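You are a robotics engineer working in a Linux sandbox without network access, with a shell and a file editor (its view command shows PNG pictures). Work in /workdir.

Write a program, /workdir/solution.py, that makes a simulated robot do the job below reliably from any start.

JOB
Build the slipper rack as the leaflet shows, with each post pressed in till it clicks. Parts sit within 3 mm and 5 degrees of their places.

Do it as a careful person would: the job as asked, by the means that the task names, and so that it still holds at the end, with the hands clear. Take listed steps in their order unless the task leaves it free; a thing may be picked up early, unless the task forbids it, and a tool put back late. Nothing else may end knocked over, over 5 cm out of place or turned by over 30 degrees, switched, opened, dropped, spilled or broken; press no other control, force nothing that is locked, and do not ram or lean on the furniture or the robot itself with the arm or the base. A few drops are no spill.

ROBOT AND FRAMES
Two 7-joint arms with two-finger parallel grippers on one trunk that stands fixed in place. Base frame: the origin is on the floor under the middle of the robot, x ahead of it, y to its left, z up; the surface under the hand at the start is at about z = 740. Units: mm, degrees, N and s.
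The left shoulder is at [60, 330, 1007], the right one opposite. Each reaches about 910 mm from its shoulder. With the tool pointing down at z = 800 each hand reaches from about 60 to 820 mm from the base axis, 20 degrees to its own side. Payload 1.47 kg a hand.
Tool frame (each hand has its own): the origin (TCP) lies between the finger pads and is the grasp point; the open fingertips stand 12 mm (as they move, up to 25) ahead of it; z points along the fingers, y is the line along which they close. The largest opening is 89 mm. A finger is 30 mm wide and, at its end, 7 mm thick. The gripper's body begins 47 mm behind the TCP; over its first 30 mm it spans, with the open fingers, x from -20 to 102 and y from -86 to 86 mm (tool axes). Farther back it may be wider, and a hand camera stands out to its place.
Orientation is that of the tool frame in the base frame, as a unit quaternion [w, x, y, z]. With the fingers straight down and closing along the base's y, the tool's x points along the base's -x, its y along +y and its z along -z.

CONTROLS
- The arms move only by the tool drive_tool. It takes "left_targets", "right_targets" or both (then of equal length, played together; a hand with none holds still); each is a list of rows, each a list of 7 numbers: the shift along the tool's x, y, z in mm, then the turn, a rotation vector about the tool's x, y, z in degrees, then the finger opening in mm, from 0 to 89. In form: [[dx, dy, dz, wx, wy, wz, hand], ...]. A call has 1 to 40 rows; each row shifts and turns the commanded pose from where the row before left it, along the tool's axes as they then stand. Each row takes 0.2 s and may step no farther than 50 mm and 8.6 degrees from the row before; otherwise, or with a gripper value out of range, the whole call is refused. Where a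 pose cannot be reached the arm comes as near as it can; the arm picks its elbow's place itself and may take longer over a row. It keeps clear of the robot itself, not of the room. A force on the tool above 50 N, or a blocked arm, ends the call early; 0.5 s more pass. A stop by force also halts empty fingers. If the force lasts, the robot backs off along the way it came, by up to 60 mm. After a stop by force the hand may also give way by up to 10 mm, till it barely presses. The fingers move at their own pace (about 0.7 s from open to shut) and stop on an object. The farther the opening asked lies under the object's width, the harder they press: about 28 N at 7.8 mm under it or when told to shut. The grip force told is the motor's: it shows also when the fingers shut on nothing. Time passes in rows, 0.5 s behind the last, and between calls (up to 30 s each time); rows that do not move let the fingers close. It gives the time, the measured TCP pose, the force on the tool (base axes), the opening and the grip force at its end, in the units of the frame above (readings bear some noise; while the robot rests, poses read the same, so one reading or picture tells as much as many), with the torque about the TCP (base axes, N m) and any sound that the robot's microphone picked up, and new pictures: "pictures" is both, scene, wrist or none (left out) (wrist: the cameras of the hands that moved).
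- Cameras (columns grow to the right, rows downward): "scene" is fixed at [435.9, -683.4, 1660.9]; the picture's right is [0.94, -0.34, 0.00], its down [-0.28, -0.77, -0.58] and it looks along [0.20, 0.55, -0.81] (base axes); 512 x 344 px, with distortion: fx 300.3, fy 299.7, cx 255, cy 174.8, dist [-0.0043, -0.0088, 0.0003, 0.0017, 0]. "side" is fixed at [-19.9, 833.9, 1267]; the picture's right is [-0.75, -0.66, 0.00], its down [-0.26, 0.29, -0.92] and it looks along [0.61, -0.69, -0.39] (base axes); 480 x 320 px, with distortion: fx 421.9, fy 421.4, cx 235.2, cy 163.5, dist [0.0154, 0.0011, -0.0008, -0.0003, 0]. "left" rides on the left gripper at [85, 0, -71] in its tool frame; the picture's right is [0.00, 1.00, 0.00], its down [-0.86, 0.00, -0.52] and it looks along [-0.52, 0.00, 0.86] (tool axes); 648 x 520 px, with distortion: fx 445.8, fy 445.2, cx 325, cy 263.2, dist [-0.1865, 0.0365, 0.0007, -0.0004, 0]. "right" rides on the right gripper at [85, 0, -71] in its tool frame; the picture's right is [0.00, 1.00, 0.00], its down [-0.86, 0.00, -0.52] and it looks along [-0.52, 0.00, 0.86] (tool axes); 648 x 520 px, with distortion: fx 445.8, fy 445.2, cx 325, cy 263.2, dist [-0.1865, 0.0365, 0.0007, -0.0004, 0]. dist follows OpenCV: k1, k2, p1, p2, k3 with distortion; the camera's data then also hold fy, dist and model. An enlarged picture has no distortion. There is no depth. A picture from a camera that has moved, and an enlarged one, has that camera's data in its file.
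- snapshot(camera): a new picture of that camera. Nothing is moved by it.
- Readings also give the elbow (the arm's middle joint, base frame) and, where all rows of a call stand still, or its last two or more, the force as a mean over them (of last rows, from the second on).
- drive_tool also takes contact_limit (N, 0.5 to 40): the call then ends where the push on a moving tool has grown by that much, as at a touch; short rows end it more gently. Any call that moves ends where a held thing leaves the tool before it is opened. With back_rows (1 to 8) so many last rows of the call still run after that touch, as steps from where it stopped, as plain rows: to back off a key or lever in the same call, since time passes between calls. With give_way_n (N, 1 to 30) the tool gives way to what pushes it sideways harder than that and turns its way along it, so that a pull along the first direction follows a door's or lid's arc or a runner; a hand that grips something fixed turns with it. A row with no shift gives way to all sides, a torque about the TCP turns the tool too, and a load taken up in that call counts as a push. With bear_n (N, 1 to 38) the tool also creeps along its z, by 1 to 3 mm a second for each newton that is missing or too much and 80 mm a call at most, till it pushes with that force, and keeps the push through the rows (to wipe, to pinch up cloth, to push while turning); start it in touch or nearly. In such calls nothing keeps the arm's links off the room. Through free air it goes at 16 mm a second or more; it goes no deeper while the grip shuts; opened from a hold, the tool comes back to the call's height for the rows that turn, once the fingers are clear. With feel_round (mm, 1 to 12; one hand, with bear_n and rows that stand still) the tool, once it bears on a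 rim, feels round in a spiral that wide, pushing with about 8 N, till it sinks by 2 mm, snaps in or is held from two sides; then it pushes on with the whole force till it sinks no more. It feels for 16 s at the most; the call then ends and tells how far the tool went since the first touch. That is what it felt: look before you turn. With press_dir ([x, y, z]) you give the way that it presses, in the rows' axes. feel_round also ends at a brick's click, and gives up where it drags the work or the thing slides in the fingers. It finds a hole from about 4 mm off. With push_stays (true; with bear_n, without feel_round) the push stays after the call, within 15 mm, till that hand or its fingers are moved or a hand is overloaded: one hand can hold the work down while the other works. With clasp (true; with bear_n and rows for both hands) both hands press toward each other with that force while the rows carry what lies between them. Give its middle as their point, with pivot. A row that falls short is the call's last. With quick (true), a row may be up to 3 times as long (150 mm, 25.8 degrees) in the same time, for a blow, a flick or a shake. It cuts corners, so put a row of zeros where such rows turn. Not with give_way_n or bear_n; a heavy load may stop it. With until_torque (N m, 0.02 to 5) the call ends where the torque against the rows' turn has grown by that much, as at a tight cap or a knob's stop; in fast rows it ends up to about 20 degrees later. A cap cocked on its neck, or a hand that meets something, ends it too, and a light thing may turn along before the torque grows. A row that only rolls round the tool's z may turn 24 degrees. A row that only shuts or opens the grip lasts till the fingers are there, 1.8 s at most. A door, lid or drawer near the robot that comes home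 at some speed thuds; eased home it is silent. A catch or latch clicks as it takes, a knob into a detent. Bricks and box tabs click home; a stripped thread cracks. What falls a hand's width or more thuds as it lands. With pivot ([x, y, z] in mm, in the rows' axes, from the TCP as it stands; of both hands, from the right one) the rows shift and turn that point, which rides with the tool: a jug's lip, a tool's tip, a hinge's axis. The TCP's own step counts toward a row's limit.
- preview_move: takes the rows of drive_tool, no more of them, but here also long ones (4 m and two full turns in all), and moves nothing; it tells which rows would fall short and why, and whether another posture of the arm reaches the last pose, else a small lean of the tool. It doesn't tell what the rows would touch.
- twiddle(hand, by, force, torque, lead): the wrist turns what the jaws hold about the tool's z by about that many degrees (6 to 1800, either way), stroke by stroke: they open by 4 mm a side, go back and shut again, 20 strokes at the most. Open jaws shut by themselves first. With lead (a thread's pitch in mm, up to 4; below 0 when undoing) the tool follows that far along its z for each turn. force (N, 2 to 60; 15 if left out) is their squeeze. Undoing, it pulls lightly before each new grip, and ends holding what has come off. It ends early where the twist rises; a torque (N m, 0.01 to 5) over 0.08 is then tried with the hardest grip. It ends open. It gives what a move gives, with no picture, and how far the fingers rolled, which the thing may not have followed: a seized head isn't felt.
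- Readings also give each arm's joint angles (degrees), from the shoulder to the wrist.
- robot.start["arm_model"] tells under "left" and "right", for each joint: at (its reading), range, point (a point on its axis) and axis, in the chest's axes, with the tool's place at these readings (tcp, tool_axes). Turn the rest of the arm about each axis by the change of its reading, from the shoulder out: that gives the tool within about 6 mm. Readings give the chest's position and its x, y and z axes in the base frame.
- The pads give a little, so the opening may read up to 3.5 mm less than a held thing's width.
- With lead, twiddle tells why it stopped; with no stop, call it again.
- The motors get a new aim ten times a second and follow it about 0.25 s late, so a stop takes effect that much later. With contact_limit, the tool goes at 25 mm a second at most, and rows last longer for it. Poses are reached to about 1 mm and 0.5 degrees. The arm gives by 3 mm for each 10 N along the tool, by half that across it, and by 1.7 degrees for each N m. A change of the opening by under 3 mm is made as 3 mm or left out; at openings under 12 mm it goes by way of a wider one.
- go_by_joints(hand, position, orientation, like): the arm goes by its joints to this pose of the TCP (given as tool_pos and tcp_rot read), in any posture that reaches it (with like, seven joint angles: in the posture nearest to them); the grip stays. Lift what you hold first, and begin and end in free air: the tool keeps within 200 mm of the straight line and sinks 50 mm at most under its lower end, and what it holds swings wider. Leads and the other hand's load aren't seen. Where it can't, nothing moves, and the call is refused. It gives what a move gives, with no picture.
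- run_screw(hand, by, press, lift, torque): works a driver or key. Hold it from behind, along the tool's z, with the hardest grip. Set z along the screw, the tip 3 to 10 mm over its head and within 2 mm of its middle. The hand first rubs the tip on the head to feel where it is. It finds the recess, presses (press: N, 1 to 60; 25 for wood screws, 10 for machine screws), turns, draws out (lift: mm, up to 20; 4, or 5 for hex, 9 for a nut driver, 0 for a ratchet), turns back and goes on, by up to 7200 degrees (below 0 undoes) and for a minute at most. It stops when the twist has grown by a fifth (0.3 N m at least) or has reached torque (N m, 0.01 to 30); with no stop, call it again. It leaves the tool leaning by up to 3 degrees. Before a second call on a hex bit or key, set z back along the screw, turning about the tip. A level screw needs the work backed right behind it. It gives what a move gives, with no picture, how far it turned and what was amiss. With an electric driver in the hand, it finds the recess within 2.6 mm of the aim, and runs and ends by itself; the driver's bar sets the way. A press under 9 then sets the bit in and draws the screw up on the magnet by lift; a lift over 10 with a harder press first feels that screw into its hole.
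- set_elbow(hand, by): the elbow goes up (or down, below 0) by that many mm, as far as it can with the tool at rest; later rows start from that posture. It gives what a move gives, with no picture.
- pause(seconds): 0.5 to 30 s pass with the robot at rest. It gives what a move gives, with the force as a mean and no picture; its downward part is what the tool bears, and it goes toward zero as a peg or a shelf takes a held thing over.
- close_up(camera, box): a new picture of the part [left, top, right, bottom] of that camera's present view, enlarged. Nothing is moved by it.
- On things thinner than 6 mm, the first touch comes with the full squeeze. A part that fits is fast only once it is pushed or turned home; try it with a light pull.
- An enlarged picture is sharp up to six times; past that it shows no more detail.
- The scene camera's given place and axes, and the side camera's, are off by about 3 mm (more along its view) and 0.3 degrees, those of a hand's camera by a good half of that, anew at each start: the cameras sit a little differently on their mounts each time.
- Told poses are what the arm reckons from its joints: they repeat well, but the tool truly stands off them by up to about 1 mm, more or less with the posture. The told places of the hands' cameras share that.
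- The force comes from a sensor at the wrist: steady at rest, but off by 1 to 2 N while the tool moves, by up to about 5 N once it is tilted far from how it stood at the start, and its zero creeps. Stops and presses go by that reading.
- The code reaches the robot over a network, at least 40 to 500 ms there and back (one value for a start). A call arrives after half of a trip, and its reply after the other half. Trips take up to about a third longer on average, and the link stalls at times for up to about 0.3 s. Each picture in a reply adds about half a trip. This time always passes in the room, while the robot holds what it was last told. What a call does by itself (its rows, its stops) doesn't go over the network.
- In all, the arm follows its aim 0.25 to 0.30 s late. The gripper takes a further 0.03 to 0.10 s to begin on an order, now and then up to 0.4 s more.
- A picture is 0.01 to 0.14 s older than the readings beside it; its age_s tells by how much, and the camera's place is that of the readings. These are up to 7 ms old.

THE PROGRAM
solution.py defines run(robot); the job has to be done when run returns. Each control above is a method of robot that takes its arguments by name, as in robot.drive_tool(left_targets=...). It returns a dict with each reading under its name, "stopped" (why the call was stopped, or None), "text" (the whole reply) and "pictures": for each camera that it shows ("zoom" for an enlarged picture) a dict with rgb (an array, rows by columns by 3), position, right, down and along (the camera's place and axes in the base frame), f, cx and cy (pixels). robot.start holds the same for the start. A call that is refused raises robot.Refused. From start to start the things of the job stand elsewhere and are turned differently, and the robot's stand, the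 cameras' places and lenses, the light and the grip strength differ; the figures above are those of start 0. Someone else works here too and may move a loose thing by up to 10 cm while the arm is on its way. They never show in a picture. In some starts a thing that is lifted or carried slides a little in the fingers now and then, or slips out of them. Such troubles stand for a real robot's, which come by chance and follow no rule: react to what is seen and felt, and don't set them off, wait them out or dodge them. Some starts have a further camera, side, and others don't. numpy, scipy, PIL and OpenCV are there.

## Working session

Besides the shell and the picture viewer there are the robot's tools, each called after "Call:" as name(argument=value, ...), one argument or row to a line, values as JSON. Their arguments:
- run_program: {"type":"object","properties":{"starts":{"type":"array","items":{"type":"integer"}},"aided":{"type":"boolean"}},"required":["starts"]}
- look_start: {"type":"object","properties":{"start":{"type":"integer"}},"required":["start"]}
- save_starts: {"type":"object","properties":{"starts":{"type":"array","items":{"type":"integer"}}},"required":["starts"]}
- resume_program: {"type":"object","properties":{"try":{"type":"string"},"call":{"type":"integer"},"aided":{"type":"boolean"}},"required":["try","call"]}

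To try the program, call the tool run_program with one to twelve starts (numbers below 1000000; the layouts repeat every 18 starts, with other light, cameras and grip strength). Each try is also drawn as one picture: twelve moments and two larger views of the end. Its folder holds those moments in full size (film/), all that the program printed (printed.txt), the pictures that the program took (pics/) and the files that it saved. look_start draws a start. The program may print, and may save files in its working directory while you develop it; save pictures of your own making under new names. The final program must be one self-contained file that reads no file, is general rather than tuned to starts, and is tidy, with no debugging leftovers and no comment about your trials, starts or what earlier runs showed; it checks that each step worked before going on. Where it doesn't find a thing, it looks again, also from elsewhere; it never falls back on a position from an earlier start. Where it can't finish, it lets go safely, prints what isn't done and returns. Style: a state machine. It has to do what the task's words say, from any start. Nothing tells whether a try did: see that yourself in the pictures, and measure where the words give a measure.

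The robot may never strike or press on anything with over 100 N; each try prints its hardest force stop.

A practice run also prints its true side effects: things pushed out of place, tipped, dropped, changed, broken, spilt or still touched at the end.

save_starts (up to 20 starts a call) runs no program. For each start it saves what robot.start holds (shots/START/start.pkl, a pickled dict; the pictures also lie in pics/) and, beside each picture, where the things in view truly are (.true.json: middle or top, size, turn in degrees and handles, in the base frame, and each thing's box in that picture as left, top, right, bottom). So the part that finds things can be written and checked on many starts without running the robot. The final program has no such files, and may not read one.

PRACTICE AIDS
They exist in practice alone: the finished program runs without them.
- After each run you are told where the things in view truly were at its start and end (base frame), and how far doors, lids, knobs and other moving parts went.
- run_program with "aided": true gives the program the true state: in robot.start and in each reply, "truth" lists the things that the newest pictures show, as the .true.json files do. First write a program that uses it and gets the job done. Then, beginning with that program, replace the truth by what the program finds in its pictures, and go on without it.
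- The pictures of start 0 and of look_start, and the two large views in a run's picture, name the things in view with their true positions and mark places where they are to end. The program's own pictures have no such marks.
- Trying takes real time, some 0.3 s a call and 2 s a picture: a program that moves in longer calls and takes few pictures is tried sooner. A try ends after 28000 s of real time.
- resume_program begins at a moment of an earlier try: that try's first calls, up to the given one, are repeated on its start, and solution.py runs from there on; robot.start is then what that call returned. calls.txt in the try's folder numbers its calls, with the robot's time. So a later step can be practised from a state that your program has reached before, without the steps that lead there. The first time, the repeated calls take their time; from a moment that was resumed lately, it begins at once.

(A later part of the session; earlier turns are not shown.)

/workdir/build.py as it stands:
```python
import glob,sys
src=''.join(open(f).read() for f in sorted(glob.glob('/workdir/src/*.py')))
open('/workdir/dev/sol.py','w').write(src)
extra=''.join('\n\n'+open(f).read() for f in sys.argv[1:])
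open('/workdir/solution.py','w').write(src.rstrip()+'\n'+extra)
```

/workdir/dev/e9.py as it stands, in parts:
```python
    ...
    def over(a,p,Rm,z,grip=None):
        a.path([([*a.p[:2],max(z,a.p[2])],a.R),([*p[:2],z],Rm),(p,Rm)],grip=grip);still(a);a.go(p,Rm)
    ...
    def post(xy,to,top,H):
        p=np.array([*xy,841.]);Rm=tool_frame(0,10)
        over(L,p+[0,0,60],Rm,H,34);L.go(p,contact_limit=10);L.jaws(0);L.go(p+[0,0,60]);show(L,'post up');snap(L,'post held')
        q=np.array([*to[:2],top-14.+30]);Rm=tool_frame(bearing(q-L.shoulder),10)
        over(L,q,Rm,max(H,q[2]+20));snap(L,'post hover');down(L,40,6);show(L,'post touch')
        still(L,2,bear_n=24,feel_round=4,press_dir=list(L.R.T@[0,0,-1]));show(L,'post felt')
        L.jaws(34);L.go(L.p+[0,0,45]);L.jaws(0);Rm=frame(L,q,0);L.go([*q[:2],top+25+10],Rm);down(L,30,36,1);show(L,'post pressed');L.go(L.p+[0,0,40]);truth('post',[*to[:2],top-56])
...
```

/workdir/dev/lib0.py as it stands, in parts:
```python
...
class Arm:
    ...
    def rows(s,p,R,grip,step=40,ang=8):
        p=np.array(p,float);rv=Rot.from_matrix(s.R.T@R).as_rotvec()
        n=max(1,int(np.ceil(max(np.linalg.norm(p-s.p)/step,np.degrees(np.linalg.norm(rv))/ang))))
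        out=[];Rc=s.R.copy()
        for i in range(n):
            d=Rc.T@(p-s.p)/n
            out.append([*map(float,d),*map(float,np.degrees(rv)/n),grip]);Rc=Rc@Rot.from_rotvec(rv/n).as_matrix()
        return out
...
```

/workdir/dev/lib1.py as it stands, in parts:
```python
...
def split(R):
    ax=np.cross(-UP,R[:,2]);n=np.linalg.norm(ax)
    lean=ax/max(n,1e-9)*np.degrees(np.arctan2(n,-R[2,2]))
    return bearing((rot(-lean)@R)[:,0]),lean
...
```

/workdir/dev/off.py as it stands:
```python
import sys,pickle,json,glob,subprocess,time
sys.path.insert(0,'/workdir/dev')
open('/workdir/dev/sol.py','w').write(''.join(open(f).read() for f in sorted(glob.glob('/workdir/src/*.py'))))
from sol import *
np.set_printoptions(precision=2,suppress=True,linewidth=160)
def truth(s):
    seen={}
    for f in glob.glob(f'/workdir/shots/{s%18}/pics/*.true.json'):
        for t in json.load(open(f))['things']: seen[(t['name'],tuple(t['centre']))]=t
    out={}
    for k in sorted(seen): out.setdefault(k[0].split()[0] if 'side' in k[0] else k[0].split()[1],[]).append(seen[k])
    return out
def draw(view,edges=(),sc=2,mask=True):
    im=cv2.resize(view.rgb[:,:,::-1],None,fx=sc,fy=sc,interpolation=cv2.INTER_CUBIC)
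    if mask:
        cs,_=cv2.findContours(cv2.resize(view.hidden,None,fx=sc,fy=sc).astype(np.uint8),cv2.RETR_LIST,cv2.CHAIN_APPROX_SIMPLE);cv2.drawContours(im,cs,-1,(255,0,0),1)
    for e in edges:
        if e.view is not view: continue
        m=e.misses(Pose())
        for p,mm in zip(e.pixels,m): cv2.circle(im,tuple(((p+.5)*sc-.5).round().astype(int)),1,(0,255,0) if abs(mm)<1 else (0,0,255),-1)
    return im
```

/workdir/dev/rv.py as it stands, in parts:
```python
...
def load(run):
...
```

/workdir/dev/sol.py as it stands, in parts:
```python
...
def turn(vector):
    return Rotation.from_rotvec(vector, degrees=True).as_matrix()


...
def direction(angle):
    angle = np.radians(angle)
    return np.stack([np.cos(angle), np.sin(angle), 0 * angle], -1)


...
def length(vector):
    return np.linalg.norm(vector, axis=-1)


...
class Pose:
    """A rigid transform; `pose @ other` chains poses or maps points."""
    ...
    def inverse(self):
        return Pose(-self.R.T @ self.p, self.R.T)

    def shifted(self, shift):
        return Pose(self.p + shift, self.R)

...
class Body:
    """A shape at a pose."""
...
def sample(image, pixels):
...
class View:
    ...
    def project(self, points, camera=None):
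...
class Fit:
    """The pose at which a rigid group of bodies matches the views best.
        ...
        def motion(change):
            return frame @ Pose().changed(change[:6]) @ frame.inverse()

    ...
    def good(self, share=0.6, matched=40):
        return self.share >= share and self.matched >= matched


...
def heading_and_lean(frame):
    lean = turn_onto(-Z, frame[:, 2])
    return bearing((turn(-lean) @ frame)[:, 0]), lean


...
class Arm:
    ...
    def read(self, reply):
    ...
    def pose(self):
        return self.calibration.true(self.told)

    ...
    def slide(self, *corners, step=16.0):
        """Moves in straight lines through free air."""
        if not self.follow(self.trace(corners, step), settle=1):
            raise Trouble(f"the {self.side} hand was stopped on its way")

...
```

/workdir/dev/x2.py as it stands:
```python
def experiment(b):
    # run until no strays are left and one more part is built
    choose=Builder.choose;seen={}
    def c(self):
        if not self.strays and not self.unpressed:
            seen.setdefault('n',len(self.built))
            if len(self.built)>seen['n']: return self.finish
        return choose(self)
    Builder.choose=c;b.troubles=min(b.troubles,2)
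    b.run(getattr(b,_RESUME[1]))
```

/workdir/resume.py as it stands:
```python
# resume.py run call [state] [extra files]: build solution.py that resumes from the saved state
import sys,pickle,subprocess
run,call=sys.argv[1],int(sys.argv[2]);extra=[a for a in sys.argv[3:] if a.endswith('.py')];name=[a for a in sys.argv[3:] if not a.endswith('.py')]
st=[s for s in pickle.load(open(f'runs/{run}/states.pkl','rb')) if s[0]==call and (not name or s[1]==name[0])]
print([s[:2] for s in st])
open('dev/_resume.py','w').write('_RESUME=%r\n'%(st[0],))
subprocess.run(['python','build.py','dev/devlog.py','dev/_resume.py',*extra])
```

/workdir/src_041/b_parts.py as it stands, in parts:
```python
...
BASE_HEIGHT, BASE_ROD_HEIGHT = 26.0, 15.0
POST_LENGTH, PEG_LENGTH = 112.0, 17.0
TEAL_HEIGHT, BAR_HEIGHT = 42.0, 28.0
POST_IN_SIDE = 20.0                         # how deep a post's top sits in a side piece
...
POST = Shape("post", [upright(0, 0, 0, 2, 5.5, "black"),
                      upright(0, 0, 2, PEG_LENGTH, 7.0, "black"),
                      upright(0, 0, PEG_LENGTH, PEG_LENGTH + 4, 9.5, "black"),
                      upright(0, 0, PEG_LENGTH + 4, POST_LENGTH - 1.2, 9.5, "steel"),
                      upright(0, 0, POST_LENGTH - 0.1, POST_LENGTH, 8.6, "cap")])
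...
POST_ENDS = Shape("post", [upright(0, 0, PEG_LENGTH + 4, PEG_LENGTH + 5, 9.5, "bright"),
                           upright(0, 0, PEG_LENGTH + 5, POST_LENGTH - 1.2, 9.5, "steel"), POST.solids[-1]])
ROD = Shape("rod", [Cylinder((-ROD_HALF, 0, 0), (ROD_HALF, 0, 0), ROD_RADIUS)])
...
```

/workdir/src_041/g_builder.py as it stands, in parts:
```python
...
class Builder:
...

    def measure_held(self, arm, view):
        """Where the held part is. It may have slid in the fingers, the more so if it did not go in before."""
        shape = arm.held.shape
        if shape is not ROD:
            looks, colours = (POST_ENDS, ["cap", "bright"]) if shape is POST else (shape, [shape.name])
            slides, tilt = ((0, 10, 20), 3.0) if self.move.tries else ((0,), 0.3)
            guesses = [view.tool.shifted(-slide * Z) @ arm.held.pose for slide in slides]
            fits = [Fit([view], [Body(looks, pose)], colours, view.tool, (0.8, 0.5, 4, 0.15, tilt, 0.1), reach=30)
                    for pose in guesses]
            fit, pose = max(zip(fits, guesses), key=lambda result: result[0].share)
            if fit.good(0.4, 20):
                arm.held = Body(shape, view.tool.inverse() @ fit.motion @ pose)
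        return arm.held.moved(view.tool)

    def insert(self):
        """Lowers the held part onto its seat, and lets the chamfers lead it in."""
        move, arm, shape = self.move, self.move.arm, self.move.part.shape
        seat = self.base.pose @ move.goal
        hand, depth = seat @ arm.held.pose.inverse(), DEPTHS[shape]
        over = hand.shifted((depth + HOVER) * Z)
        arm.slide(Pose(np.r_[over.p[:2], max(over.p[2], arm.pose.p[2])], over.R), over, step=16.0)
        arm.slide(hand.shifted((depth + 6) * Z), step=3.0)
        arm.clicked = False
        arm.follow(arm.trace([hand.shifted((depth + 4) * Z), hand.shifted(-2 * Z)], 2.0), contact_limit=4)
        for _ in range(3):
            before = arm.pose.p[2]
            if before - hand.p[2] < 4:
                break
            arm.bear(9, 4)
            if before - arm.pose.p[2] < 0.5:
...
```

View /workdir/v/b.png

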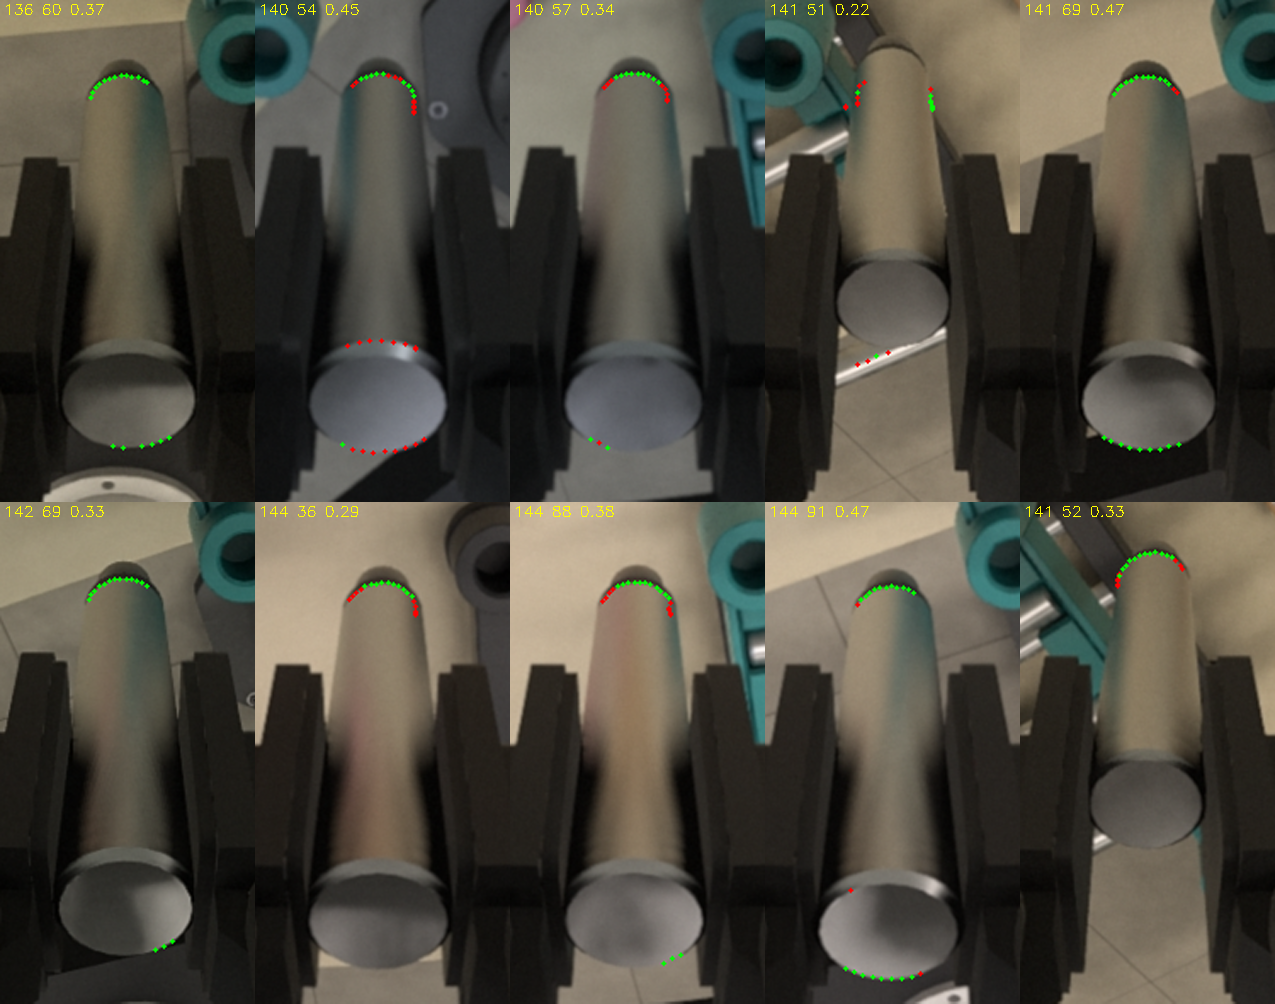

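```bash
cd /workdir/dev && cat > t18.py <<'E'
from rv import *
import glob,os
def scores(view,post,slides):
    ring=direction(np.arange(0,360,8))
    out=[]
    for s in slides:
        inner,outer=(sample(view.image,view.project(post.pose@(r*ring+(POST_LENGTH-s)*Z))) for r in (8.1,9.1))
        out.append(np.minimum(np.abs(np.log((inner+.05)/(outer+.05))).max(1),0.4).mean())
    return np.array(out)
data=[]
for p in sorted(glob.glob('/workdir/runs/04[0-2]_start*/views.pkl')):
    run=p.split('/')[-2]
    for i,v in enumerate(load(run)):
        if v.state=='align' and v.held and v.held.shape is POST: data.append((run,i,v))
S=np.arange(-6,28,0.5);rows=[]
for run,i,v in data:
    sc=scores(v,v.held,S);b=sc.argmax();second=sc[np.abs(S-S[b])>4].max()
    f=Fit([v],[Body(POST_ENDS,v.held.pose)],["cap","bright"],v.tool,(0.8,0.5,4,0.15,0.3,0.1),reach=30)
    z=-((f.motion@v.held.pose).p-v.held.pose.p)[2]
    rows.append((S[b],sc[b],second,second/sc[b],z,S[b]-z))
    if abs(S[b]-z)>1.5 or second/sc[b]>0.75 or S[b]>3: print(run,i,np.array(rows[-1]),'share %.2f'%f.share)
print(np.percentile(rows,[0,5,50,95,100],axis=0),len(rows))
E
python t18.py; grep -n "^def \|^class " ../src/d_finding.py; sed -n 30,46p ../src/b_parts.py
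```

```text
042_start136 24 [-1.5   0.29  0.26  0.92 -1.09 -0.41] share 0.80
042_start136 27 [-2.5   0.33  0.26  0.78 -2.12 -0.38] share 0.80
042_start136 30 [-1.5   0.29  0.23  0.82 -1.03 -0.47] share 0.69
042_start136 33 [-2.    0.3   0.24  0.81 -0.93 -1.07] share 0.53
042_start136 51 [-2.    0.34  0.26  0.79 -1.19 -0.81] share 0.67
042_start136 57 [-2.    0.25  0.24  0.96 -1.15 -0.85] share 0.54
042_start137 24 [-2.    0.29  0.24  0.83 -1.88 -0.12] share 0.88
042_start137 27 [ 0.5   0.29  0.25  0.85  0.73 -0.23] share 0.71
042_start137 60 [-1.5   0.32  0.27  0.84 -1.15 -0.35] share 0.79
042_start138 26 [-2.5   0.36  0.28  0.78 -2.39 -0.11] share 0.78
042_start138 32 [-0.5   0.31  0.27  0.87 -0.51  0.01] share 0.75
042_start138 65 [-1.5   0.3   0.27  0.91 -1.48 -0.02] share 0.52
042_start138 68 [-1.    0.34  0.27  0.78 -0.57 -0.43] share 0.64
042_start138 71 [-1.5   0.33  0.26  0.81 -1.06 -0.44] share 0.65
042_start139 34 [ 0.    0.3   0.23  0.77  0.08 -0.08] share 0.75
042_start139 66 [-0.5   0.28  0.23  0.82 -0.45 -0.05] share 0.80
042_start140 24 [-2.    0.28  0.24  0.89 -1.67 -0.33] share 0.61
042_start140 27 [-0.5   0.33  0.25  0.75 -0.74  0.24] share 0.73
042_start140 30 [-2.    0.27  0.23  0.86 -1.67 -0.33] share 0.67
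042_start140 54 [-3.5   0.27  0.24  0.87 -1.93 -1.57] share 0.45
042_start140 57 [16.5   0.24  0.24  0.98 -1.19 17.69] share 0.34
042_start141 24 [-1.5   0.29  0.24  0.83 -1.12 -0.38] share 0.84
042_start141 30 [-1.5   0.25  0.23  0.92 -0.65 -0.85] share 0.58
042_start141 51 [18.5   0.28  0.22  0.78 -2.77 21.27] share 0.22
042_start141 52 [18.    0.27  0.17  0.64  9.67  8.33] share 0.33
042_start141 63 [-1.5   0.28  0.24  0.87  2.11 -3.61] share 0.54
042_start141 66 [-1.5   0.24  0.22  0.91 -0.45 -1.05] share 0.53
042_start142 24 [-1.    0.29  0.23  0.8   0.37 -1.37] share 0.62
042_start142 60 [-1.5   0.37  0.2   0.55  1.23 -2.73] share 0.50
042_start142 63 [-1.    0.29  0.22  0.76 -0.59 -0.41] share 0.76
042_start142 66 [-1.    0.28  0.24  0.86 -0.61 -0.39] share 0.55
042_start143 24 [-2.    0.27  0.26  0.94 -1.47 -0.53] share 0.78
042_start143 51 [-2.    0.26  0.25  0.95 -1.06 -0.94] share 0.55
042_start143 60 [-2.    0.3   0.27  0.9  -1.15 -0.85] share 0.60
042_start144 30 [-0.5   0.28  0.21  0.76  1.86 -2.36] share 0.54
042_start144 36 [-1.5   0.32  0.25  0.78 -0.82 -0.68] share 0.29
042_start144 82 [-1.    0.29  0.23  0.78 -0.72 -0.28] share 0.74
042_start144 88 [-2.    0.25  0.23  0.94 -0.7  -1.3 ] share 0.38
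042_start145 26 [-0.5   0.31  0.26  0.82 -0.8   0.3 ] share 0.78
042_start145 32 [ 0.    0.3   0.25  0.82  0.05 -0.05] share 0.76
042_start146 30 [-1.    0.31  0.24  0.78 -1.27  0.27] share 0.71
042_start146 63 [-1.5   0.3   0.24  0.78 -2.01  0.51] share 0.54
042_start146 69 [-1.5   0.3   0.25  0.84 -0.87 -0.63] share 0.59
[[-3.5   0.24  0.17  0.54 -2.77 -3.61]
 [-2.5   0.26  0.21  0.57 -2.38 -1.31]
 [-1.5   0.33  0.24  0.73 -1.15 -0.33]
 [ 0.5   0.4   0.27  0.92  0.81  0.39]
 [18.5   0.4   0.29  0.98  9.67 21.27]] 98
12:def disc(radius):
17:def opened(mask, radius):
21:def largest_patch(mask):
28:def cells_of(points):
32:def footprint(bodies, margin):
39:def room_in(mask):
44:class TopView:
123:def notch_marks(views, pose, across):
134:def notch_contrast(views, pose):
139:def facing_right_way(views, pose):
143:def by_its_end(view, rod):
156:def best_views(views, point):
162:def find(views, top, shape, colour, within, count, least):
173:def find_lying(top, shape, within, count):
180:def measure_stray(views, part, others):
215:def is_taken(view, body, table):
222:def find_leaflet(views, table, known):
                 + [Box(xs, (-8.5, 8.5), (5, BAR_HEIGHT), colour) for xs in blocks])


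CORNERS = [(sx * HALF_LENGTH, sy * HALF_WIDTH) for sx in SIGNS for sy in SIGNS]
BASE = Shape("base", [upright(x, y, 0, BASE_HEIGHT, BOSS_RADIUS, "black") for x, y in CORNERS]
             + [upright(x, y, 0, 8, 14.5, "black") for x, y in CORNERS]
             + [Box((s * HALF_LENGTH - 8, s * HALF_LENGTH + 8), (-64, 64), (6, 24), "black") for s in SIGNS]
             + [Cylinder((-142, y, BASE_ROD_HEIGHT), (142, y, BASE_ROD_HEIGHT), ROD_RADIUS, None) for y in NOTCHES])
POST = Shape("post", [upright(0, 0, 0, 2, 5.5, "black"),
                      upright(0, 0, 2, PEG_LENGTH, 7.0, "black"),
                      upright(0, 0, PEG_LENGTH, PEG_LENGTH + 4, 9.5, "black"),
                      upright(0, 0, PEG_LENGTH + 4, POST_LENGTH - 1.2, 9.5, "steel"),
                      upright(0, 0, POST_LENGTH - 0.1, POST_LENGTH, 8.6, "cap")])
POST_SHINE = Shape("post", [*POST.solids[:3], upright(0, 0, PEG_LENGTH + 4, POST_LENGTH - 1.2, 5.5, "steel")])
POST_ENDS = Shape("post", [upright(0, 0, PEG_LENGTH + 4, PEG_LENGTH + 5, 9.5, "bright"),
                           upright(0, 0, PEG_LENGTH + 5, POST_LENGTH - 1.2, 9.5, "steel"), POST.solids[-1]])
ROD = Shape("rod", [Cylinder((-ROD_HALF, 0, 0), (ROD_HALF, 0, 0), ROD_RADIUS)])
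```

```bash
cd /workdir/dev && cat > t19.py <<'E'
from rv import *
import glob,os
data=[]
for p in sorted(glob.glob('/workdir/runs/04[0-2]_start*/views.pkl')):
    run=p.split('/')[-2]
    for i,v in enumerate(load(run)):
        if v.state=='align' and v.held and v.held.shape is POST: data.append((run,i,v))
S=np.arange(-5,26,0.5)
def scores(view,post,r0,r1,clip,nsec,mode):
    ring=direction(np.arange(0,360,6)+3)
    tops=post.pose@np.outer(POST_LENGTH-S,Z)
    inner,outer=(np.log(0.05+sample(view.image,view.project(tops[:,None]+r*ring))) for r in (r0,r1))
    d=(inner-outer).reshape(len(S),nsec,-1,3).mean(2)
    d=np.abs(d).max(-1)
    return np.minimum(d,clip).mean(1)/clip if mode==0 else np.exp(np.log(0.01+np.minimum(d,clip)).mean(1))
for r0,r1 in((8.1,9.1),(8.2,8.9),(8.4,9.6),(8,9.6)):
  for clip in(0.1,0.2,0.4):
    for nsec in(60,12):
      for mode in(0,1):
        rows=[]
        for run,i,v in data:
            t=18.3 if run=='042_start141' and i in(51,52) else -1
            sc=scores(v,v.held,r0,r1,clip,nsec,mode);near=np.abs(S-t)<4
            rows.append(sc[~near].max()/sc[near].max())
        print(r0,r1,clip,nsec,mode,np.percentile(rows,[50,90,100]),np.array([r for r,d in zip(rows,data) if d[0]=='042_start141' and d[1] in(51,52)]))
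E
python t19.py
```

```text
8.1 9.1 0.1 60 0 [0.89 0.96 1.04] [0.8 0.7]
8.1 9.1 0.1 60 1 [0.85 0.93 1.02] [0.75 0.66]
8.1 9.1 0.1 12 0 [0.92 0.99 1.06] [0.83 0.77]
8.1 9.1 0.1 12 1 [0.88 0.96 1.02] [0.77 0.72]
8.1 9.1 0.2 60 0 [0.83 0.96 1.08] [0.74 0.63]
8.1 9.1 0.2 60 1 [0.74 0.92 1.05] [0.61 0.51]
8.1 9.1 0.2 12 0 [0.85 1.   1.1 ] [0.8  0.69]
8.1 9.1 0.2 12 1 [0.77 0.96 1.08] [0.64 0.59]
8.1 9.1 0.4 60 0 [0.72 0.88 1.08] [0.77 0.65]
8.1 9.1 0.4 60 1 [0.6  0.84 1.1 ] [0.58 0.45]
8.1 9.1 0.4 12 0 [0.76 0.89 1.09] [0.84 0.76]
8.1 9.1 0.4 12 1 [0.64 0.89 1.09] [0.64 0.5 ]
8.2 8.9 0.1 60 0 [0.87 0.97 1.05] [0.7  0.63]
8.2 8.9 0.1 60 1 [0.83 0.95 1.07] [0.64 0.57]
8.2 8.9 0.1 12 0 [0.89 0.98 1.06] [0.79 0.76]
8.2 8.9 0.1 12 1 [0.85 0.96 1.07] [0.71 0.72]
8.2 8.9 0.2 60 0 [0.79 0.92 1.09] [0.68 0.57]
8.2 8.9 0.2 60 1 [0.7  0.9  1.09] [0.52 0.46]
8.2 8.9 0.2 12 0 [0.8  0.94 1.17] [0.73 0.69]
8.2 8.9 0.2 12 1 [0.72 0.9  1.14] [0.57 0.5 ]
8.2 8.9 0.4 60 0 [0.65 0.8  1.02] [0.71 0.58]
8.2 8.9 0.4 60 1 [0.56 0.8  1.06] [0.48 0.4 ]
8.2 8.9 0.4 12 0 [0.63 0.8  1.16] [0.75 0.62]
8.2 8.9 0.4 12 1 [0.53 0.77 1.25] [0.57 0.4 ]
8.4 9.6 0.1 60 0 [0.93 1.   1.05] [0.81 0.77]
8.4 9.6 0.1 60 1 [0.89 0.99 1.04] [0.74 0.72]
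8.4 9.6 0.1 12 0 [0.95 1.01 1.08] [0.84 0.8 ]
8.4 9.6 0.1 12 1 [0.93 1.   1.07] [0.79 0.76]
8.4 9.6 0.2 60 0 [0.91 1.05 1.13] [0.76 0.72]
8.4 9.6 0.2 60 1 [0.83 1.05 1.16] [0.64 0.62]
8.4 9.6 0.2 12 0 [0.94 1.07 1.19] [0.91 0.84]
8.4 9.6 0.2 12 1 [0.88 1.05 1.27] [0.78 0.72]
8.4 9.6 0.4 60 0 [0.87 1.   1.08] [0.77 0.72]
8.4 9.6 0.4 60 1 [0.79 1.1  1.21] [0.58 0.56]
8.4 9.6 0.4 12 0 [0.91 1.05 1.19] [0.92 0.86]
8.4 9.6 0.4 12 1 [0.83 1.12 1.43] [0.84 0.67]
8 9.6 0.1 60 0 [0.92 0.95 1.  ] [0.86 0.8 ]
8 9.6 0.1 60 1 [0.88 0.93 0.99] [0.81 0.74]
8 9.6 0.1 12 0 [0.94 0.98 1.03] [0.84 0.84]
8 9.6 0.1 12 1 [0.92 0.96 1.02] [0.82 0.8 ]
8 9.6 0.2 60 0 [0.88 1.   1.05] [0.8  0.77]
8 9.6 0.2 60 1 [0.8  0.95 1.01] [0.71 0.65]
8 9.6 0.2 12 0 [0.9  1.   1.07] [0.8  0.83]
8 9.6 0.2 12 1 [0.84 0.96 1.05] [0.68 0.72]
8 9.6 0.4 60 0 [0.85 1.   1.07] [0.8  0.81]
8 9.6 0.4 60 1 [0.72 0.95 1.05] [0.65 0.63]
8 9.6 0.4 12 0 [0.86 0.99 1.12] [0.92 0.81]
8 9.6 0.4 12 1 [0.74 0.95 1.09] [0.69 0.66]
```

```bash
cd /workdir && sed -n 120,236p src/d_finding.py
```

```text
        return found


def notch_marks(views, pose, across):
    """How much a side piece's notches stand out from its top, along a line so far from its middle."""
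    steps = []
    for view, notch in itertools.product(views, NOTCHES):
        pixels = view.project(pose @ grid(notch + np.array([-12, -3, 0, 3, 12]), [across], [BAR_HEIGHT]))
        if view.shows(pixels).all():
            colours = np.log(sample(view.image, pixels) + 0.05)
            steps.append(min(length(colours[1:4] - (colours[0] + colours[4]) / 2).mean(), 0.5))
    return np.mean(steps or 0.0)


def notch_contrast(views, pose):
    """How much more a side piece's notches show on its +y side than on the other; near 0 where it has fallen over."""
    return notch_marks(views, pose, 6.2) - notch_marks(views, pose, -6.2)


def facing_right_way(views, pose):
    return pose if notch_contrast(views, pose) > 0 else pose @ level((0, 0, 0), 180)


def by_its_end(view, rod):
    """A rod's pose, shifted along the rod to where its shine ends at the end that is nearer to the camera."""
    side = np.sign((rod.inverse() @ view.camera.p)[0])
    steps, angles = np.arange(-20, 20.1, 0.25), np.radians(np.arange(-50, 51, 10))
    points = np.array([[(side * (ROD_HALF - 0.8 + step), ROD_RADIUS * np.sin(angle), ROD_RADIUS * np.cos(angle))
                        for angle in angles] for step in steps])
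    shine = sample(view.channel("steel"), view.project(rod @ points)).mean(1)
    drop = shine[:-6] - shine[6:]
    if drop.max() < 0.06:
        raise Trouble("the rod's end is not to be seen")
    return rod @ Pose((side * steps[3:-3][drop.argmax()], 0, 0))


def best_views(views, point):
    """The view that looks most steeply onto a point, as a list."""
    showing = [view for view in views if view.shows(view.project(point + grid([-40, 40], [-40, 40], [0]))).all()]
    return sorted(showing or views, key=lambda view: -unit(view.camera.p - point)[2])[:1]


def find(views, top, shape, colour, within, count, least):
    """Up to so many bodies of a shape that stand on the table."""
    found = top.matches(Body(shape, level((0, 0, TABLE_Z))), colour, within, count, least)
    for body in found:
        near = best_views(views, body.pose.p)
        body.pose = Fit(near, [body], [colour], body.pose, FLAT, reach=8).pose
        if shape in SIDE_PIECES:
            body.pose = facing_right_way(near, body.pose)
    return found


def find_lying(top, shape, within, count):
    """Up to so many parts that may lie any way, roughly where they show in a top view."""
    looks, colour = LOOKS[shape]
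    found = top.matches(Body(looks, ways_to_lie(shape)[0].shifted(TABLE_Z * Z)), colour, within, count, 0.2)
    return [Body(shape, body.pose) for body in found]


def measure_stray(views, part, others):
    """The pose of a part that lies any way and at any height, from two views."""
    shape, (looks, colour) = part.shape, LOOKS[part.shape]
    colours, within = looks.colours, footprint([part], 70)
    blanked = [view.without(others) for view in views]

    def agreement(height):
        return np.all([within, *(TopView([view], height).coloured(colour) for view in blanked)], axis=0).sum()

    height = max(range(10, int(views[0].camera.p[2] - TABLE_Z) - 200, 12), key=agreement)
    found = find_lying(TopView(blanked, height), shape, within, 1)
    if not found:
        raise Trouble(f"the {shape.name} is not where it was")
    spot = found[0].pose @ ways_to_lie(shape)[0].inverse()

    def settle(way):
        def fitted(lift, spreads):
            pose = spot.shifted(lift * Z) @ way
            fit = Fit(views, [Body(looks, pose)], colours, Pose(pose @ middle_of(shape), spot.R), spreads, others)
            return fit, fit.motion @ pose

        free = fitted(max(0, height - (way @ middle_of(shape))[2] - 10), (6, 6, 8, 0, 6, 3))
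        resting = fitted(0, (6, 6, 0.2, 0, 0, 3)) if shape in SIDE_PIECES else free
        return resting if resting[0].share > 0.88 * free[0].share else free

    fits = [settle(way) for way in ways_to_lie(shape)]
    fit, pose = max(fits, key=lambda result: overlap(blanked, Body(looks, result[1]), colours))
    if not fit.good(0.4):
        raise Trouble(f"it is not clear how the {shape.name} lies")
    if shape in SIDE_PIECES and abs(pose.R[2, 2]) > 0.7:
        (_, standing), (_, upside_down) = fits[:2]
        return facing_right_way(views, standing) if notch_marks(views, standing, 0) > NOTCHED else upside_down
    return pose.shifted(-SHINE_LIFT * Z) if colour == "steel" else pose


def is_taken(view, body, table):
    """Whether a view shows some part where a body is to stand."""
    top = TopView([view], 14)
    parts = np.any([top.coloured(colour) for colour in ("teal", "pink", "black")], axis=0)
    return (opened(parts, 4) & footprint([body], 10) & (room_in(table) > 14)).sum() * CELL ** 2 > 60


def find_leaflet(views, table, known):
    """Steps around the leaflet, the large thing on the table that is no part of the kit and leans away."""
    strange = table & ~footprint(known, 20)
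    tops = [TopView([view], 0) for view in views]
    strange &= np.any([top.seen for top in tops], axis=0) & ~np.any([top.bare() for top in tops], axis=0)
    patch = np.argwhere(largest_patch(opened(strange, 30))) * CELL + MAP_CORNER
    if len(patch) * CELL ** 2 < 8000:
        return []
    foot, steps = patch[:, 0].min(), []
    for step in range(4):
        ys = patch[patch[:, 0] < foot + 30 * step + 60, 1]
        steps.append(Box((foot + 30 * step, foot + 200), (ys.min(), ys.max()), (68 * step, 68 * (step + 1))))
    return [Body(Shape("leaflet", steps), Pose(TABLE_Z * Z))]
```

```bash
cd /workdir && python - <<'E'
def sub(f,a,b):
    s=open(f).read();assert s.count(a)==1,(f,a,s.count(a));open(f,'w').write(s.replace(a,b))
sub('src/b_parts.py','POST_LENGTH, PEG_LENGTH = 112.0, 17.0\n','POST_LENGTH, PEG_LENGTH, CAP_RADIUS = 112.0, 17.0, 8.6\n')
sub('src/b_parts.py','POST_LENGTH - 0.1, POST_LENGTH, 8.6, "cap")','POST_LENGTH - 0.1, POST_LENGTH, CAP_RADIUS, "cap")')
sub('src/d_finding.py','''def best_views(views, point):
''','''def by_its_cap(view, post):
    """A held post's pose, shifted along the post to where its cap's rim stands out all round, in light or shade."""
    slides, ring = np.arange(-6, 26, 0.5), direction(np.arange(3, 360, 6))
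    middles = np.outer(POST_LENGTH - slides, Z)[:, None]
    inner, outer = (np.log(0.05 + sample(view.image, view.project(post @ (middles + radius * ring))))
                    for radius in (CAP_RADIUS - 0.4, CAP_RADIUS + 0.3))
    contrast = np.log(0.01 + np.minimum(np.abs(inner - outer).max(-1), 0.4)).mean(1)
    return post @ Pose(-slides[np.argmax(contrast - 0.014 * np.abs(slides))] * Z)


def best_views(views, point):
''')
s=open('src/g_builder.py').read()
a=s.index('    def measure_held(');b=s.index('    def insert(')
s=s[:a]+'''    def measure_held(self, arm, view):
        """Where the held part is. It may have slid in the fingers, and tilted if it did not go in before."""
        shape, pose = arm.held.shape, view.tool @ arm.held.pose
        if shape is ROD:
            return Body(ROD, pose)
        if shape is POST:
            pose = by_its_cap(view, pose)
            looks, colours, slides, doubt = POST_ENDS, ["cap", "bright"], (0,), 1
        else:
            looks, colours, slides, doubt = shape, [shape.name], (0, 10, 20) if self.move.tries else (0,), 4
        spreads = (0.8, 0.5, doubt, 0.15, 3.0 if self.move.tries else 0.3, 0.1)
        guesses = [pose.shifted(-slide * Z) for slide in slides]
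        fits = [Fit([view], [Body(looks, guess)], colours, view.tool, spreads, reach=30) for guess in guesses]
        fit, guess = max(zip(fits, guesses), key=lambda result: result[0].share)
        if fit.good(0.4, 20):
            pose = fit.motion @ guess
        arm.held = Body(shape, view.tool.inverse() @ pose)
        return Body(shape, pose)

'''+s[b:]
open('src/g_builder.py','w').write(s)
sub('src/g_builder.py','''        arm.slide(Pose(np.r_[over.p[:2], max(over.p[2], arm.pose.p[2])], over.R), over, step=16.0)
''','''        height = max(over.p[2], arm.pose.p[2])
        arm.slide(*(pose.shifted((height - pose.p[2]) * Z) for pose in (arm.pose, over)), over)
''')
E
cd dev && cat > t20.py <<'E'
from rv import *
import glob,types
rows=[]
for p in sorted(glob.glob('/workdir/runs/04[0-9]_start*/views.pkl')):
    run=p.split('/')[-2]
    for i,v in enumerate(load(run)):
        if v.state=='align' and v.held and v.held.shape is POST:
            arm=types.SimpleNamespace(held=Body(POST,v.tool.inverse()@v.held.pose))
            b=types.SimpleNamespace(move=types.SimpleNamespace(tries=0))
            new=Builder.measure_held(b,arm,v).pose
            f=Fit([v],[Body(POST_ENDS,v.held.pose)],["cap","bright"],v.tool,(0.8,0.5,4,0.15,0.3,0.1),reach=30)
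            old=f.motion@v.held.pose if f.good(0.4,20) else v.held.pose
            ring=by_its_cap(v,v.held.pose)
            g=Fit([v],[Body(POST_ENDS,ring)],["cap","bright"],v.tool,(0.8,0.5,1,0.15,0.3,0.1),reach=30)
            h=turn(heading_and_lean(v.tool.R)[0]*Z)
            rows.append((*((old.p-v.held.pose.p)@h),*((new.p-v.held.pose.p)@h),(ring.p-v.held.pose.p)[2],f.share,g.share,*((new.p-old.p)@h)))
            if length(new.p-old.p)>1.0: print(run,i,np.array(rows[-1]))
print(np.percentile(rows,[0,5,50,95,100],axis=0),len(rows))
E
python t20.py
```

```text
042_start136 60 [ 0.    0.    0.   -0.01  0.01  1.5   1.5   0.37  0.37 -0.01  0.01  1.5 ]
042_start140 57 [ 0.    0.    0.    0.01 -0.    2.5   2.5   0.34  0.34  0.01 -0.    2.5 ]
042_start141 51 [  0.     0.     0.    -0.05   0.02 -18.   -18.     0.22   0.37  -0.05   0.02 -18.  ]
042_start141 52 [  0.     0.     0.    -1.29  -1.43 -19.54 -18.     0.33   0.45  -1.29  -1.43 -19.54]
042_start142 60 [-0.51 -0.5  -1.23 -0.24 -0.49  0.16  1.5   0.5   0.44  0.28  0.01  1.39]
042_start142 69 [ 0.    0.    0.   -0.01 -0.01  3.5   3.5   0.33  0.36 -0.01 -0.01  3.5 ]
042_start144 36 [ 0.    0.    0.   -0.   -0.    1.5   1.5   0.29  0.3  -0.   -0.    1.5 ]
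042_start144 88 [ 0.    0.    0.    0.   -0.01  1.5   1.5   0.38  0.38  0.   -0.01  1.5 ]
[[ -1.93  -0.52  -2.11  -1.82  -1.43 -19.54 -18.     0.22   0.3   -1.29  -1.43 -19.54]
 [ -1.38  -0.37  -0.73  -1.27  -0.39  -0.84  -0.07   0.37   0.37  -0.02  -0.03  -0.04]
 [  0.     0.08   1.08  -0.01   0.08   1.25   1.5    0.69   0.69   0.02  -0.     0.05]
 [  1.06   0.55   2.16   1.06   0.55   2.42   2.5    0.86   0.86   0.13   0.02   1.41]
 [  1.41   0.69   2.46   1.4    0.7    3.5    3.5    0.9    0.9    0.28   0.07   3.5 ]] 98
```

```bash
cd /workdir && python resume.py 042_start141 295 align dev/x2.py
```

```text
[(295, 'align')]
```

Call:
resume_program(
  try="042_start141",
  call=295,
)

```text
start 141: the program ran to its end; ended at 882 s after 41 calls; force stops 0; side effects: none; picture: runs/043_start141/film.png
truly, at the start (base frame, mm): rack base middle [644.0, 40.0, 753.0], turned 38.0 degrees; teal side piece middle [469.0, 379.0, 761.0], turned 170.0 degrees; teal side piece middle [540.0, 328.0, 761.0], turned -1.0 degrees; shelf rod middle [625.0, -196.0, 762.0], turned 90.0 degrees; shelf rod middle [625.0, -234.0, 762.0], turned 90.0 degrees; shelf rod middle [625.0, -276.0, 762.0], turned 90.0 degrees; pink side piece middle [616.0, 356.0, 754.0], turned -14.0 degrees; pink side piece middle [837.0, 528.0, 754.0], turned 99.0 degrees; shelf rod middle [625.0, -316.0, 762.0], turned 90.0 degrees; shelf rod middle [625.0, -354.0, 762.0], turned 90.0 degrees; shelf rod middle [625.0, -394.0, 762.0], turned 90.0 degrees; rack post middle [720.0, 420.0, 799.0], turned -90.0 degrees; rack post middle [720.0, 370.0, 799.0], turned -90.0 degrees; rack post middle [720.0, 320.0, 799.0], turned -90.0 degrees; rack post middle [720.0,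 270.0, 799.0], turned -90.0 degrees; rack post middle [770.0, 420.0, 799.0], turned -90.0 degrees
truly, at the end (base frame, mm): rack base middle [532.0, 49.0, 753.0], turned -96.0 degrees; teal side piece middle [546.0, 198.0, 862.0], turned -96.0 degrees; teal side piece middle [517.0, -101.0, 862.0], turned 84.0 degrees; shelf rod middle [573.0, 45.0, 865.0], turned 174.0 degrees; shelf rod middle [531.0, 49.0, 865.0], turned 174.0 degrees; shelf rod middle [489.0, 53.0, 865.0], turned 174.0 degrees; pink side piece middle [616.0, 356.0, 754.0], turned -14.0 degrees; pink side piece middle [837.0, 528.0, 754.0], turned 99.0 degrees; shelf rod middle [625.0, -316.0, 762.0], turned 90.0 degrees; shelf rod middle [625.0, -354.0, 762.0], turned 90.0 degrees; shelf rod middle [625.0, -394.0, 762.0], turned 90.0 degrees; rack post middle [472.0, 205.0, 805.0], turned -115.0 degrees; rack post middle [442.0, -93.0, 805.0], turned -176.0 degrees; rack post middle [591.0, -108.0, 805.0], turned -175.0 degrees; rack post middle [621.0, 191.0, 805.0], turned -95.0 degrees; rack post middle [770.0, 420.0, 799.0], turned -90.0 degrees
Not done: 2 x post not in place, 3 x rod not in place, 2 x pink not in place.
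```

```bash
cd /workdir; head -34 runs/043_start141/log.txt | cut -c1-190
```

```text
> align t 0 call 295
    #296 l n21 [ 570.  -135.3  995.7] h-35.6 l9.8 F [ 0.4  0.5 -0.8] w 18.4 J 35 39 13 60 -10 72 12 
    #297 l n2 [ 572.5 -134.7  997.9] h-35.5 l9.8 F [ 0.3  0.1 -0.5] w 18.4 J 35 40 13 59 -10 73 11 
    #298 l n2 [ 572.6 -134.6  998.4] h-35.5 l9.8 F [ 0.3  0.1 -0.6] w 18.4 J 35 40 13 59 -10 73 11 
   fit v[0] post cap+bright [-0.1 -0.2 -1.5 -0.   0.3 -0.  -0. ] share 0.37 n 22 [ 572.7 -134.6  998.9] h-35.6 l10.1
   fit v[0] base black+teal+pink+cap [-0.3  0.9  0.   0.   0.  -0.1 -0.2] share 0.77 n 187 [ 591.8 -108.3  866. ] h84.4 l0.0
> insert t 787.6 call 298
    #299 l n6 [ 589.9 -107.2 1012.9] h-36.0 l9.9 F [ 0.1  0.3 -0.8] w 18.4 J 32 38 13 59 -10 74 8 
    #300 l n4 [ 590.7 -106.6 1006.9] h-36.0 l9.9 F [ 0.3  0.3 -0.8] w 18.4 J 32 38 13 60 -10 73 8 
    #301 l n14 [ 590.5 -108.3  987.1] h-35.4 l10.3 F [0.1 0.1 0. ] w 18.4 J 32 38 13 64 -10 69 9 ['stopped in row 14 (left hand): the force o']
    #302 l n1 [ 590.5 -108.3  987. ] h-35.4 l10.3 F [ 0.1  0.1 -0.5] w 31.5 J 32 38 13 64 -10 69 9 
    #303 l n4 [ 590.5 -107.7 1032. ] h-35.4 l10.3 F [ 0.4  0.2 -0.6] w 31.5 J 33 39 13 55 -9 77 8 
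> press t 799.5 call 303
    #304 l n5 [ 596.5 -112.5 1028.1] h-39.8 l19.9 F [ 0.2  0.3 -0.4] w 0.0 J 29 30 15 74 -9 58 4 
    #305 l n2 [ 595.6 -112.1 1018.7] h-39.2 l20.0 F [ 0.2  0.1 -0.6] w 0.0 J 29 30 14 76 -9 56 5 
    #306 l n13 [ 596.1 -111.9 1007.3] h-39.8 l20.3 F [0.1 0.4 0. ] w 0.0 J 29 30 15 78 -9 54 5 ['stopped in row 13 (left hand): the force o']
    #307 l n5 [ 597.2 -113.1 1006.8] h-39.8 l21.5 F [ 0.4  0.4 15. ] w 0.0 J 29 29 15 79 -9 52 5 
    #308 l n5 [ 597.  -113.5 1006. ] h-39.8 l21.5 F [-1.   1.5 24.6] w 0.0 J 29 30 15 79 -9 52 5 ['heard: snap']
    #309 l n6 [ 596.1 -111.6 1005.7] h-39.6 l19.7 F [0.9 0.2 2.2] w 0.0 J 29 30 14 77 -9 54 5 
    #310 l n3 [ 595.4 -111.2 1029.2] h-39.8 l19.4 F [ 0.2  0.1 -0.9] w 0.0 J 29 30 15 73 -9 58 4 
> choose t 815.1 call 310
> find_rack t 815.1 call 310
    #311 l n12 [ 506.3   85.4 1115.2] h-55.7 l10.2 F [ 0.4  0.1 -0.5] w 32.0 J 13 -1 13 96 5 76 -30 
    #312 l n2 [ 506.5   85.2 1115. ] h-55.7 l10.2 F [ 0.5  0.  -0.6] w 32.0 J 13 -1 13 96 5 76 -30 
   fit v[1] base black+teal+pink+cap [ 0.5 -1.   0.   0.   0.   0.2 -0.3] share 0.93 n 378 [532.7  48.7 740. ] h84.6 l0.0
> locate t 820.2 call 312 post [770.7 320.2 743. ] -> [-150.   75.  126.]
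    #313 l n22 [758.6 315.6 896.2] h30.3 l9.9 F [ 0.3  0.3 -0.7] w 32.0 J 5 44 -4 67 -3 61 34 
    #314 l n2 [761.2 315.  896.4] h29.8 l9.8 F [ 0.2  0.2 -0.6] w 32.0 J 5 45 -3 66 -3 61 34 
    #315 l n2 [761.2 314.9 896.5] h29.8 l9.8 F [ 0.3  0.2 -0.6] w 32.0 J 5 45 -3 66 -3 61 34 
   fit v[2] holder wood+cap [ 0.  -0.3  0.   0.   0.   0.1 -1. ] share 0.81 n 401 [771.  320.2 743. ] h90.3 l0.0
> grasp t 829.0 call 315
    #316 l n4 [761.3 314.9 891.2] h30.3 l10.1 F [ 0.2  0.4 -0.8] w 32.0 J 5 45 -4 67 -3 60 34 
    #317 l n13 [770.  320.  841.9] h30.3 l10.2 F [ 0.2  0.1 -0.7] w 32.0 J 4 50 -4 67 -3 55 34 
    #318 l n1 [770.2 320.1 841.9] h30.3 l10.2 F [ 0.3  0.4 -0.7] w 18.9 J 4 50 -4 67 -3 55 34 
```

```bash
cd /workdir && python build.py && awk 'length>120' solution.py | wc -l; wc -l solution.py; python - <<'E'
import ast,collections,re
src=open('solution.py').read();t=ast.parse(src)
names=collections.Counter(re.findall(r'[A-Za-z_]\w*',src))
defs=[n.name for n in ast.walk(t) if isinstance(n,(ast.FunctionDef,ast.ClassDef))]
defs+=[x.id for n in t.body if isinstance(n,ast.Assign) for tg in n.targets for x in ast.walk(tg) if isinstance(x,ast.Name)]
defs+=[(a.asname or a.name) for n in t.body if isinstance(n,(ast.Import,ast.ImportFrom)) for a in n.names]
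print('unused',[d for d in defs if names[d]<2 and not d.startswith('__')])
for f in ast.walk(t):
    if isinstance(f,ast.FunctionDef):
        st={x.id for x in ast.walk(f) if isinstance(x,ast.Name) and isinstance(x.ctx,ast.Store)}|{a.arg for a in f.args.args}
        ld={x.id for x in ast.walk(f) if isinstance(x,ast.Name) and isinstance(x.ctx,ast.Load)}
        u=st-ld-{'_','self'}
        if u: print(f.name,u)
E
grep -n "open(\|truth\|pickle\|print(" solution.py; sed -n 1,40p solution.py; grep -n '#' solution.py | grep -v -- '-----' | cut -c1-150
```

```text
0
2071 solution.py
unused []
edges {'eye'}
692:def footprint(bodies, margin):
779:            best[footprint(found[-1:], 14)] = 0
853:    colours, within = looks.colours, footprint([part], 70)
889:    return (opened(parts, 4) & footprint([body], 10) & (room_in(table) > 14)).sum() * CELL ** 2 > 60
894:    strange = table & ~footprint(known, 20)
1314:    worth = np.minimum(room_at(room_in(table & ~footprint(others, 0)), top + shifts), 70) - 0.05 * length(shifts)
1399:    room = room_at(room_in(~footprint(fixed, 0)), rim).min(0)
1402:        room = room_at(room_in(~footprint([part], 0)), rim).min(0)
1414:    free = room_in((room_in(table) > 12) & ~footprint(taken, 0))
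1431:    room = room_at(room_in(table & ~footprint(bodies, 0)), spots)
1607:            in_the_way = (footprint([piece], 14) & footprint([base], 0)).any()
1903:        print(f"Trouble: {trouble}.")
2066:        print("Not done: " + ", ".join(undone) + "." if undone else "The rack is built.")
"""Builds the slipper rack in the leaflet's order.

The left hand sets posts and side pieces, the right hand lays rods. Parts are found by fitting their outlines
to the hand cameras' pictures, led in by feel and pressed home, each post until it clicks. After a mishap the
table is looked over again; a part that has fallen over is set upright by passing it between the hands.
Units are mm, degrees and N, in the robot's base frame unless said otherwise.
"""
import contextlib
import copy
import functools
import itertools

import cv2
import numpy as np
from scipy.optimize import least_squares
from scipy.spatial.transform import Rotation

# ---------------------------------------------------------------------------------------------
# Geometry
# ---------------------------------------------------------------------------------------------

X, Y, Z = np.eye(3)


def turn(vector):
    return Rotation.from_rotvec(vector, degrees=True).as_matrix()


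def turn_vector(matrix):
    return Rotation.from_matrix(matrix).as_rotvec(degrees=True)


def squared(matrix):
    """The nearest true rotation."""
    return Rotation.from_matrix(matrix).as_matrix()


def wrap(angle, period=360):
    return (angle + period / 2) % period - period / 2

19:# Geometry
229:# The parts. A part's z points up as it stands in the rack, and its x runs along its length.
233:HALF_LENGTH, HALF_WIDTH = 150.0, 75.0       # from the rack's middle to its posts
238:POST_IN_SIDE = 20.0                         # how deep a post's top sits in a side piece
240:SHINE_RADIUS = 3.8                          # a rod's flanks mirror the table, so only this much of it stands out
241:SHINE_LIFT = 3.5                            # how far over the axis of a lying rod or post its shine seems to be
242:ROD_IN_SIDE = 23.5                          # height of a rod's axis over a side piece's underside
286:# For each part: its shape as it stands out when it lies on the table, and its main colour.
288:# For each part: the point that the fingers close on, how far before it the TCP stands, and its width there.
358:        Box((-32, 32), (-53, 53), (-150, -44)),         # body
359:        Box((-61, -30), (-20, 20), (-115, -76)),        # box on the body's back
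360:        Box((73, 109), (-18, 18), (-97, -58)),          # camera
361:        Box((30, 85), (-6, 6), (-125, -85)),            # camera's strut
362:        Cylinder((0, 0, -295), (0, 0, -150), 46)])      # wrist
366:# Seeing
372:# For each colour: weights for red, green and blue, the table being (1, 1, 1), and the weighted
373:# sum above which a pixel has the colour.
390:    if colour == "teal":        # its edges are told by their darkness too, but its patches by their hue alone
662:# Finding things on the table
668:FLAT = (6, 6, 0, 0, 0, 3)       # spreads for a thing that rests on the table
669:NOTCHED = 0.1                   # the least notch contrast of a side piece that stands
908:# The arms
912:MOST_TWIST = 145.0      # of the hand, from the heading at which its camera is farthest from the shoulder
913:MOST_WINDING = 90.0     # of the upper arm about its own length
953:        self.grip = OPEN        # the opening asked for
954:        self.held = None        # the held part, in the tool's frame
959:    # What the arm can reach
1011:    # Talking to the robot
1068:    # Moving
1165:            with contextlib.suppress(Refusal):      # the arm can work on as it is
1171:# Planning
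1174:MEETING = np.array([450.0, 0.0, 1100.0])      # where the hands meet to set a fallen part upright
1436:# The job, as a state machine: each state is a method that returns the next one
1443:HOVER = 12.0            # of a part over its seat
1444:PRESS_FORCES = (16, 26, 32, 38, 38, 38)     # on a post, one after the other until it clicks
1445:MOST_TRIES = 4          # at seating a part, before it is put back
1446:MOST_TROUBLES = 16      # since the last part was built in
1458:        self.site = None        # where the base is to stand
1461:        self.strays = []        # loose parts that may lie any way
1462:        self.built = {}         # the part in each filled place
1463:        self.unpressed = []     # parts that are in their places, but not known to be home
1467:        self.unsure = False     # whether the table has to be looked over again
1477:    # What is where
1535:    # States that prepare the work
1688:    # States that move one part
1900:    # States after a trouble
2039:    # Ends
```

```bash
cd /workdir && rm -rf src_044 && cp -r src src_044 && cp solution.py src_044/solution_plain.txt && tail -4 solution.py && md5sum solution.py
```

```text
def run(robot):
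    builder = Builder(robot)
    builder.run(builder.survey)
5b140c42ddbc5c267e87f947ffc9ac51  solution.py
```

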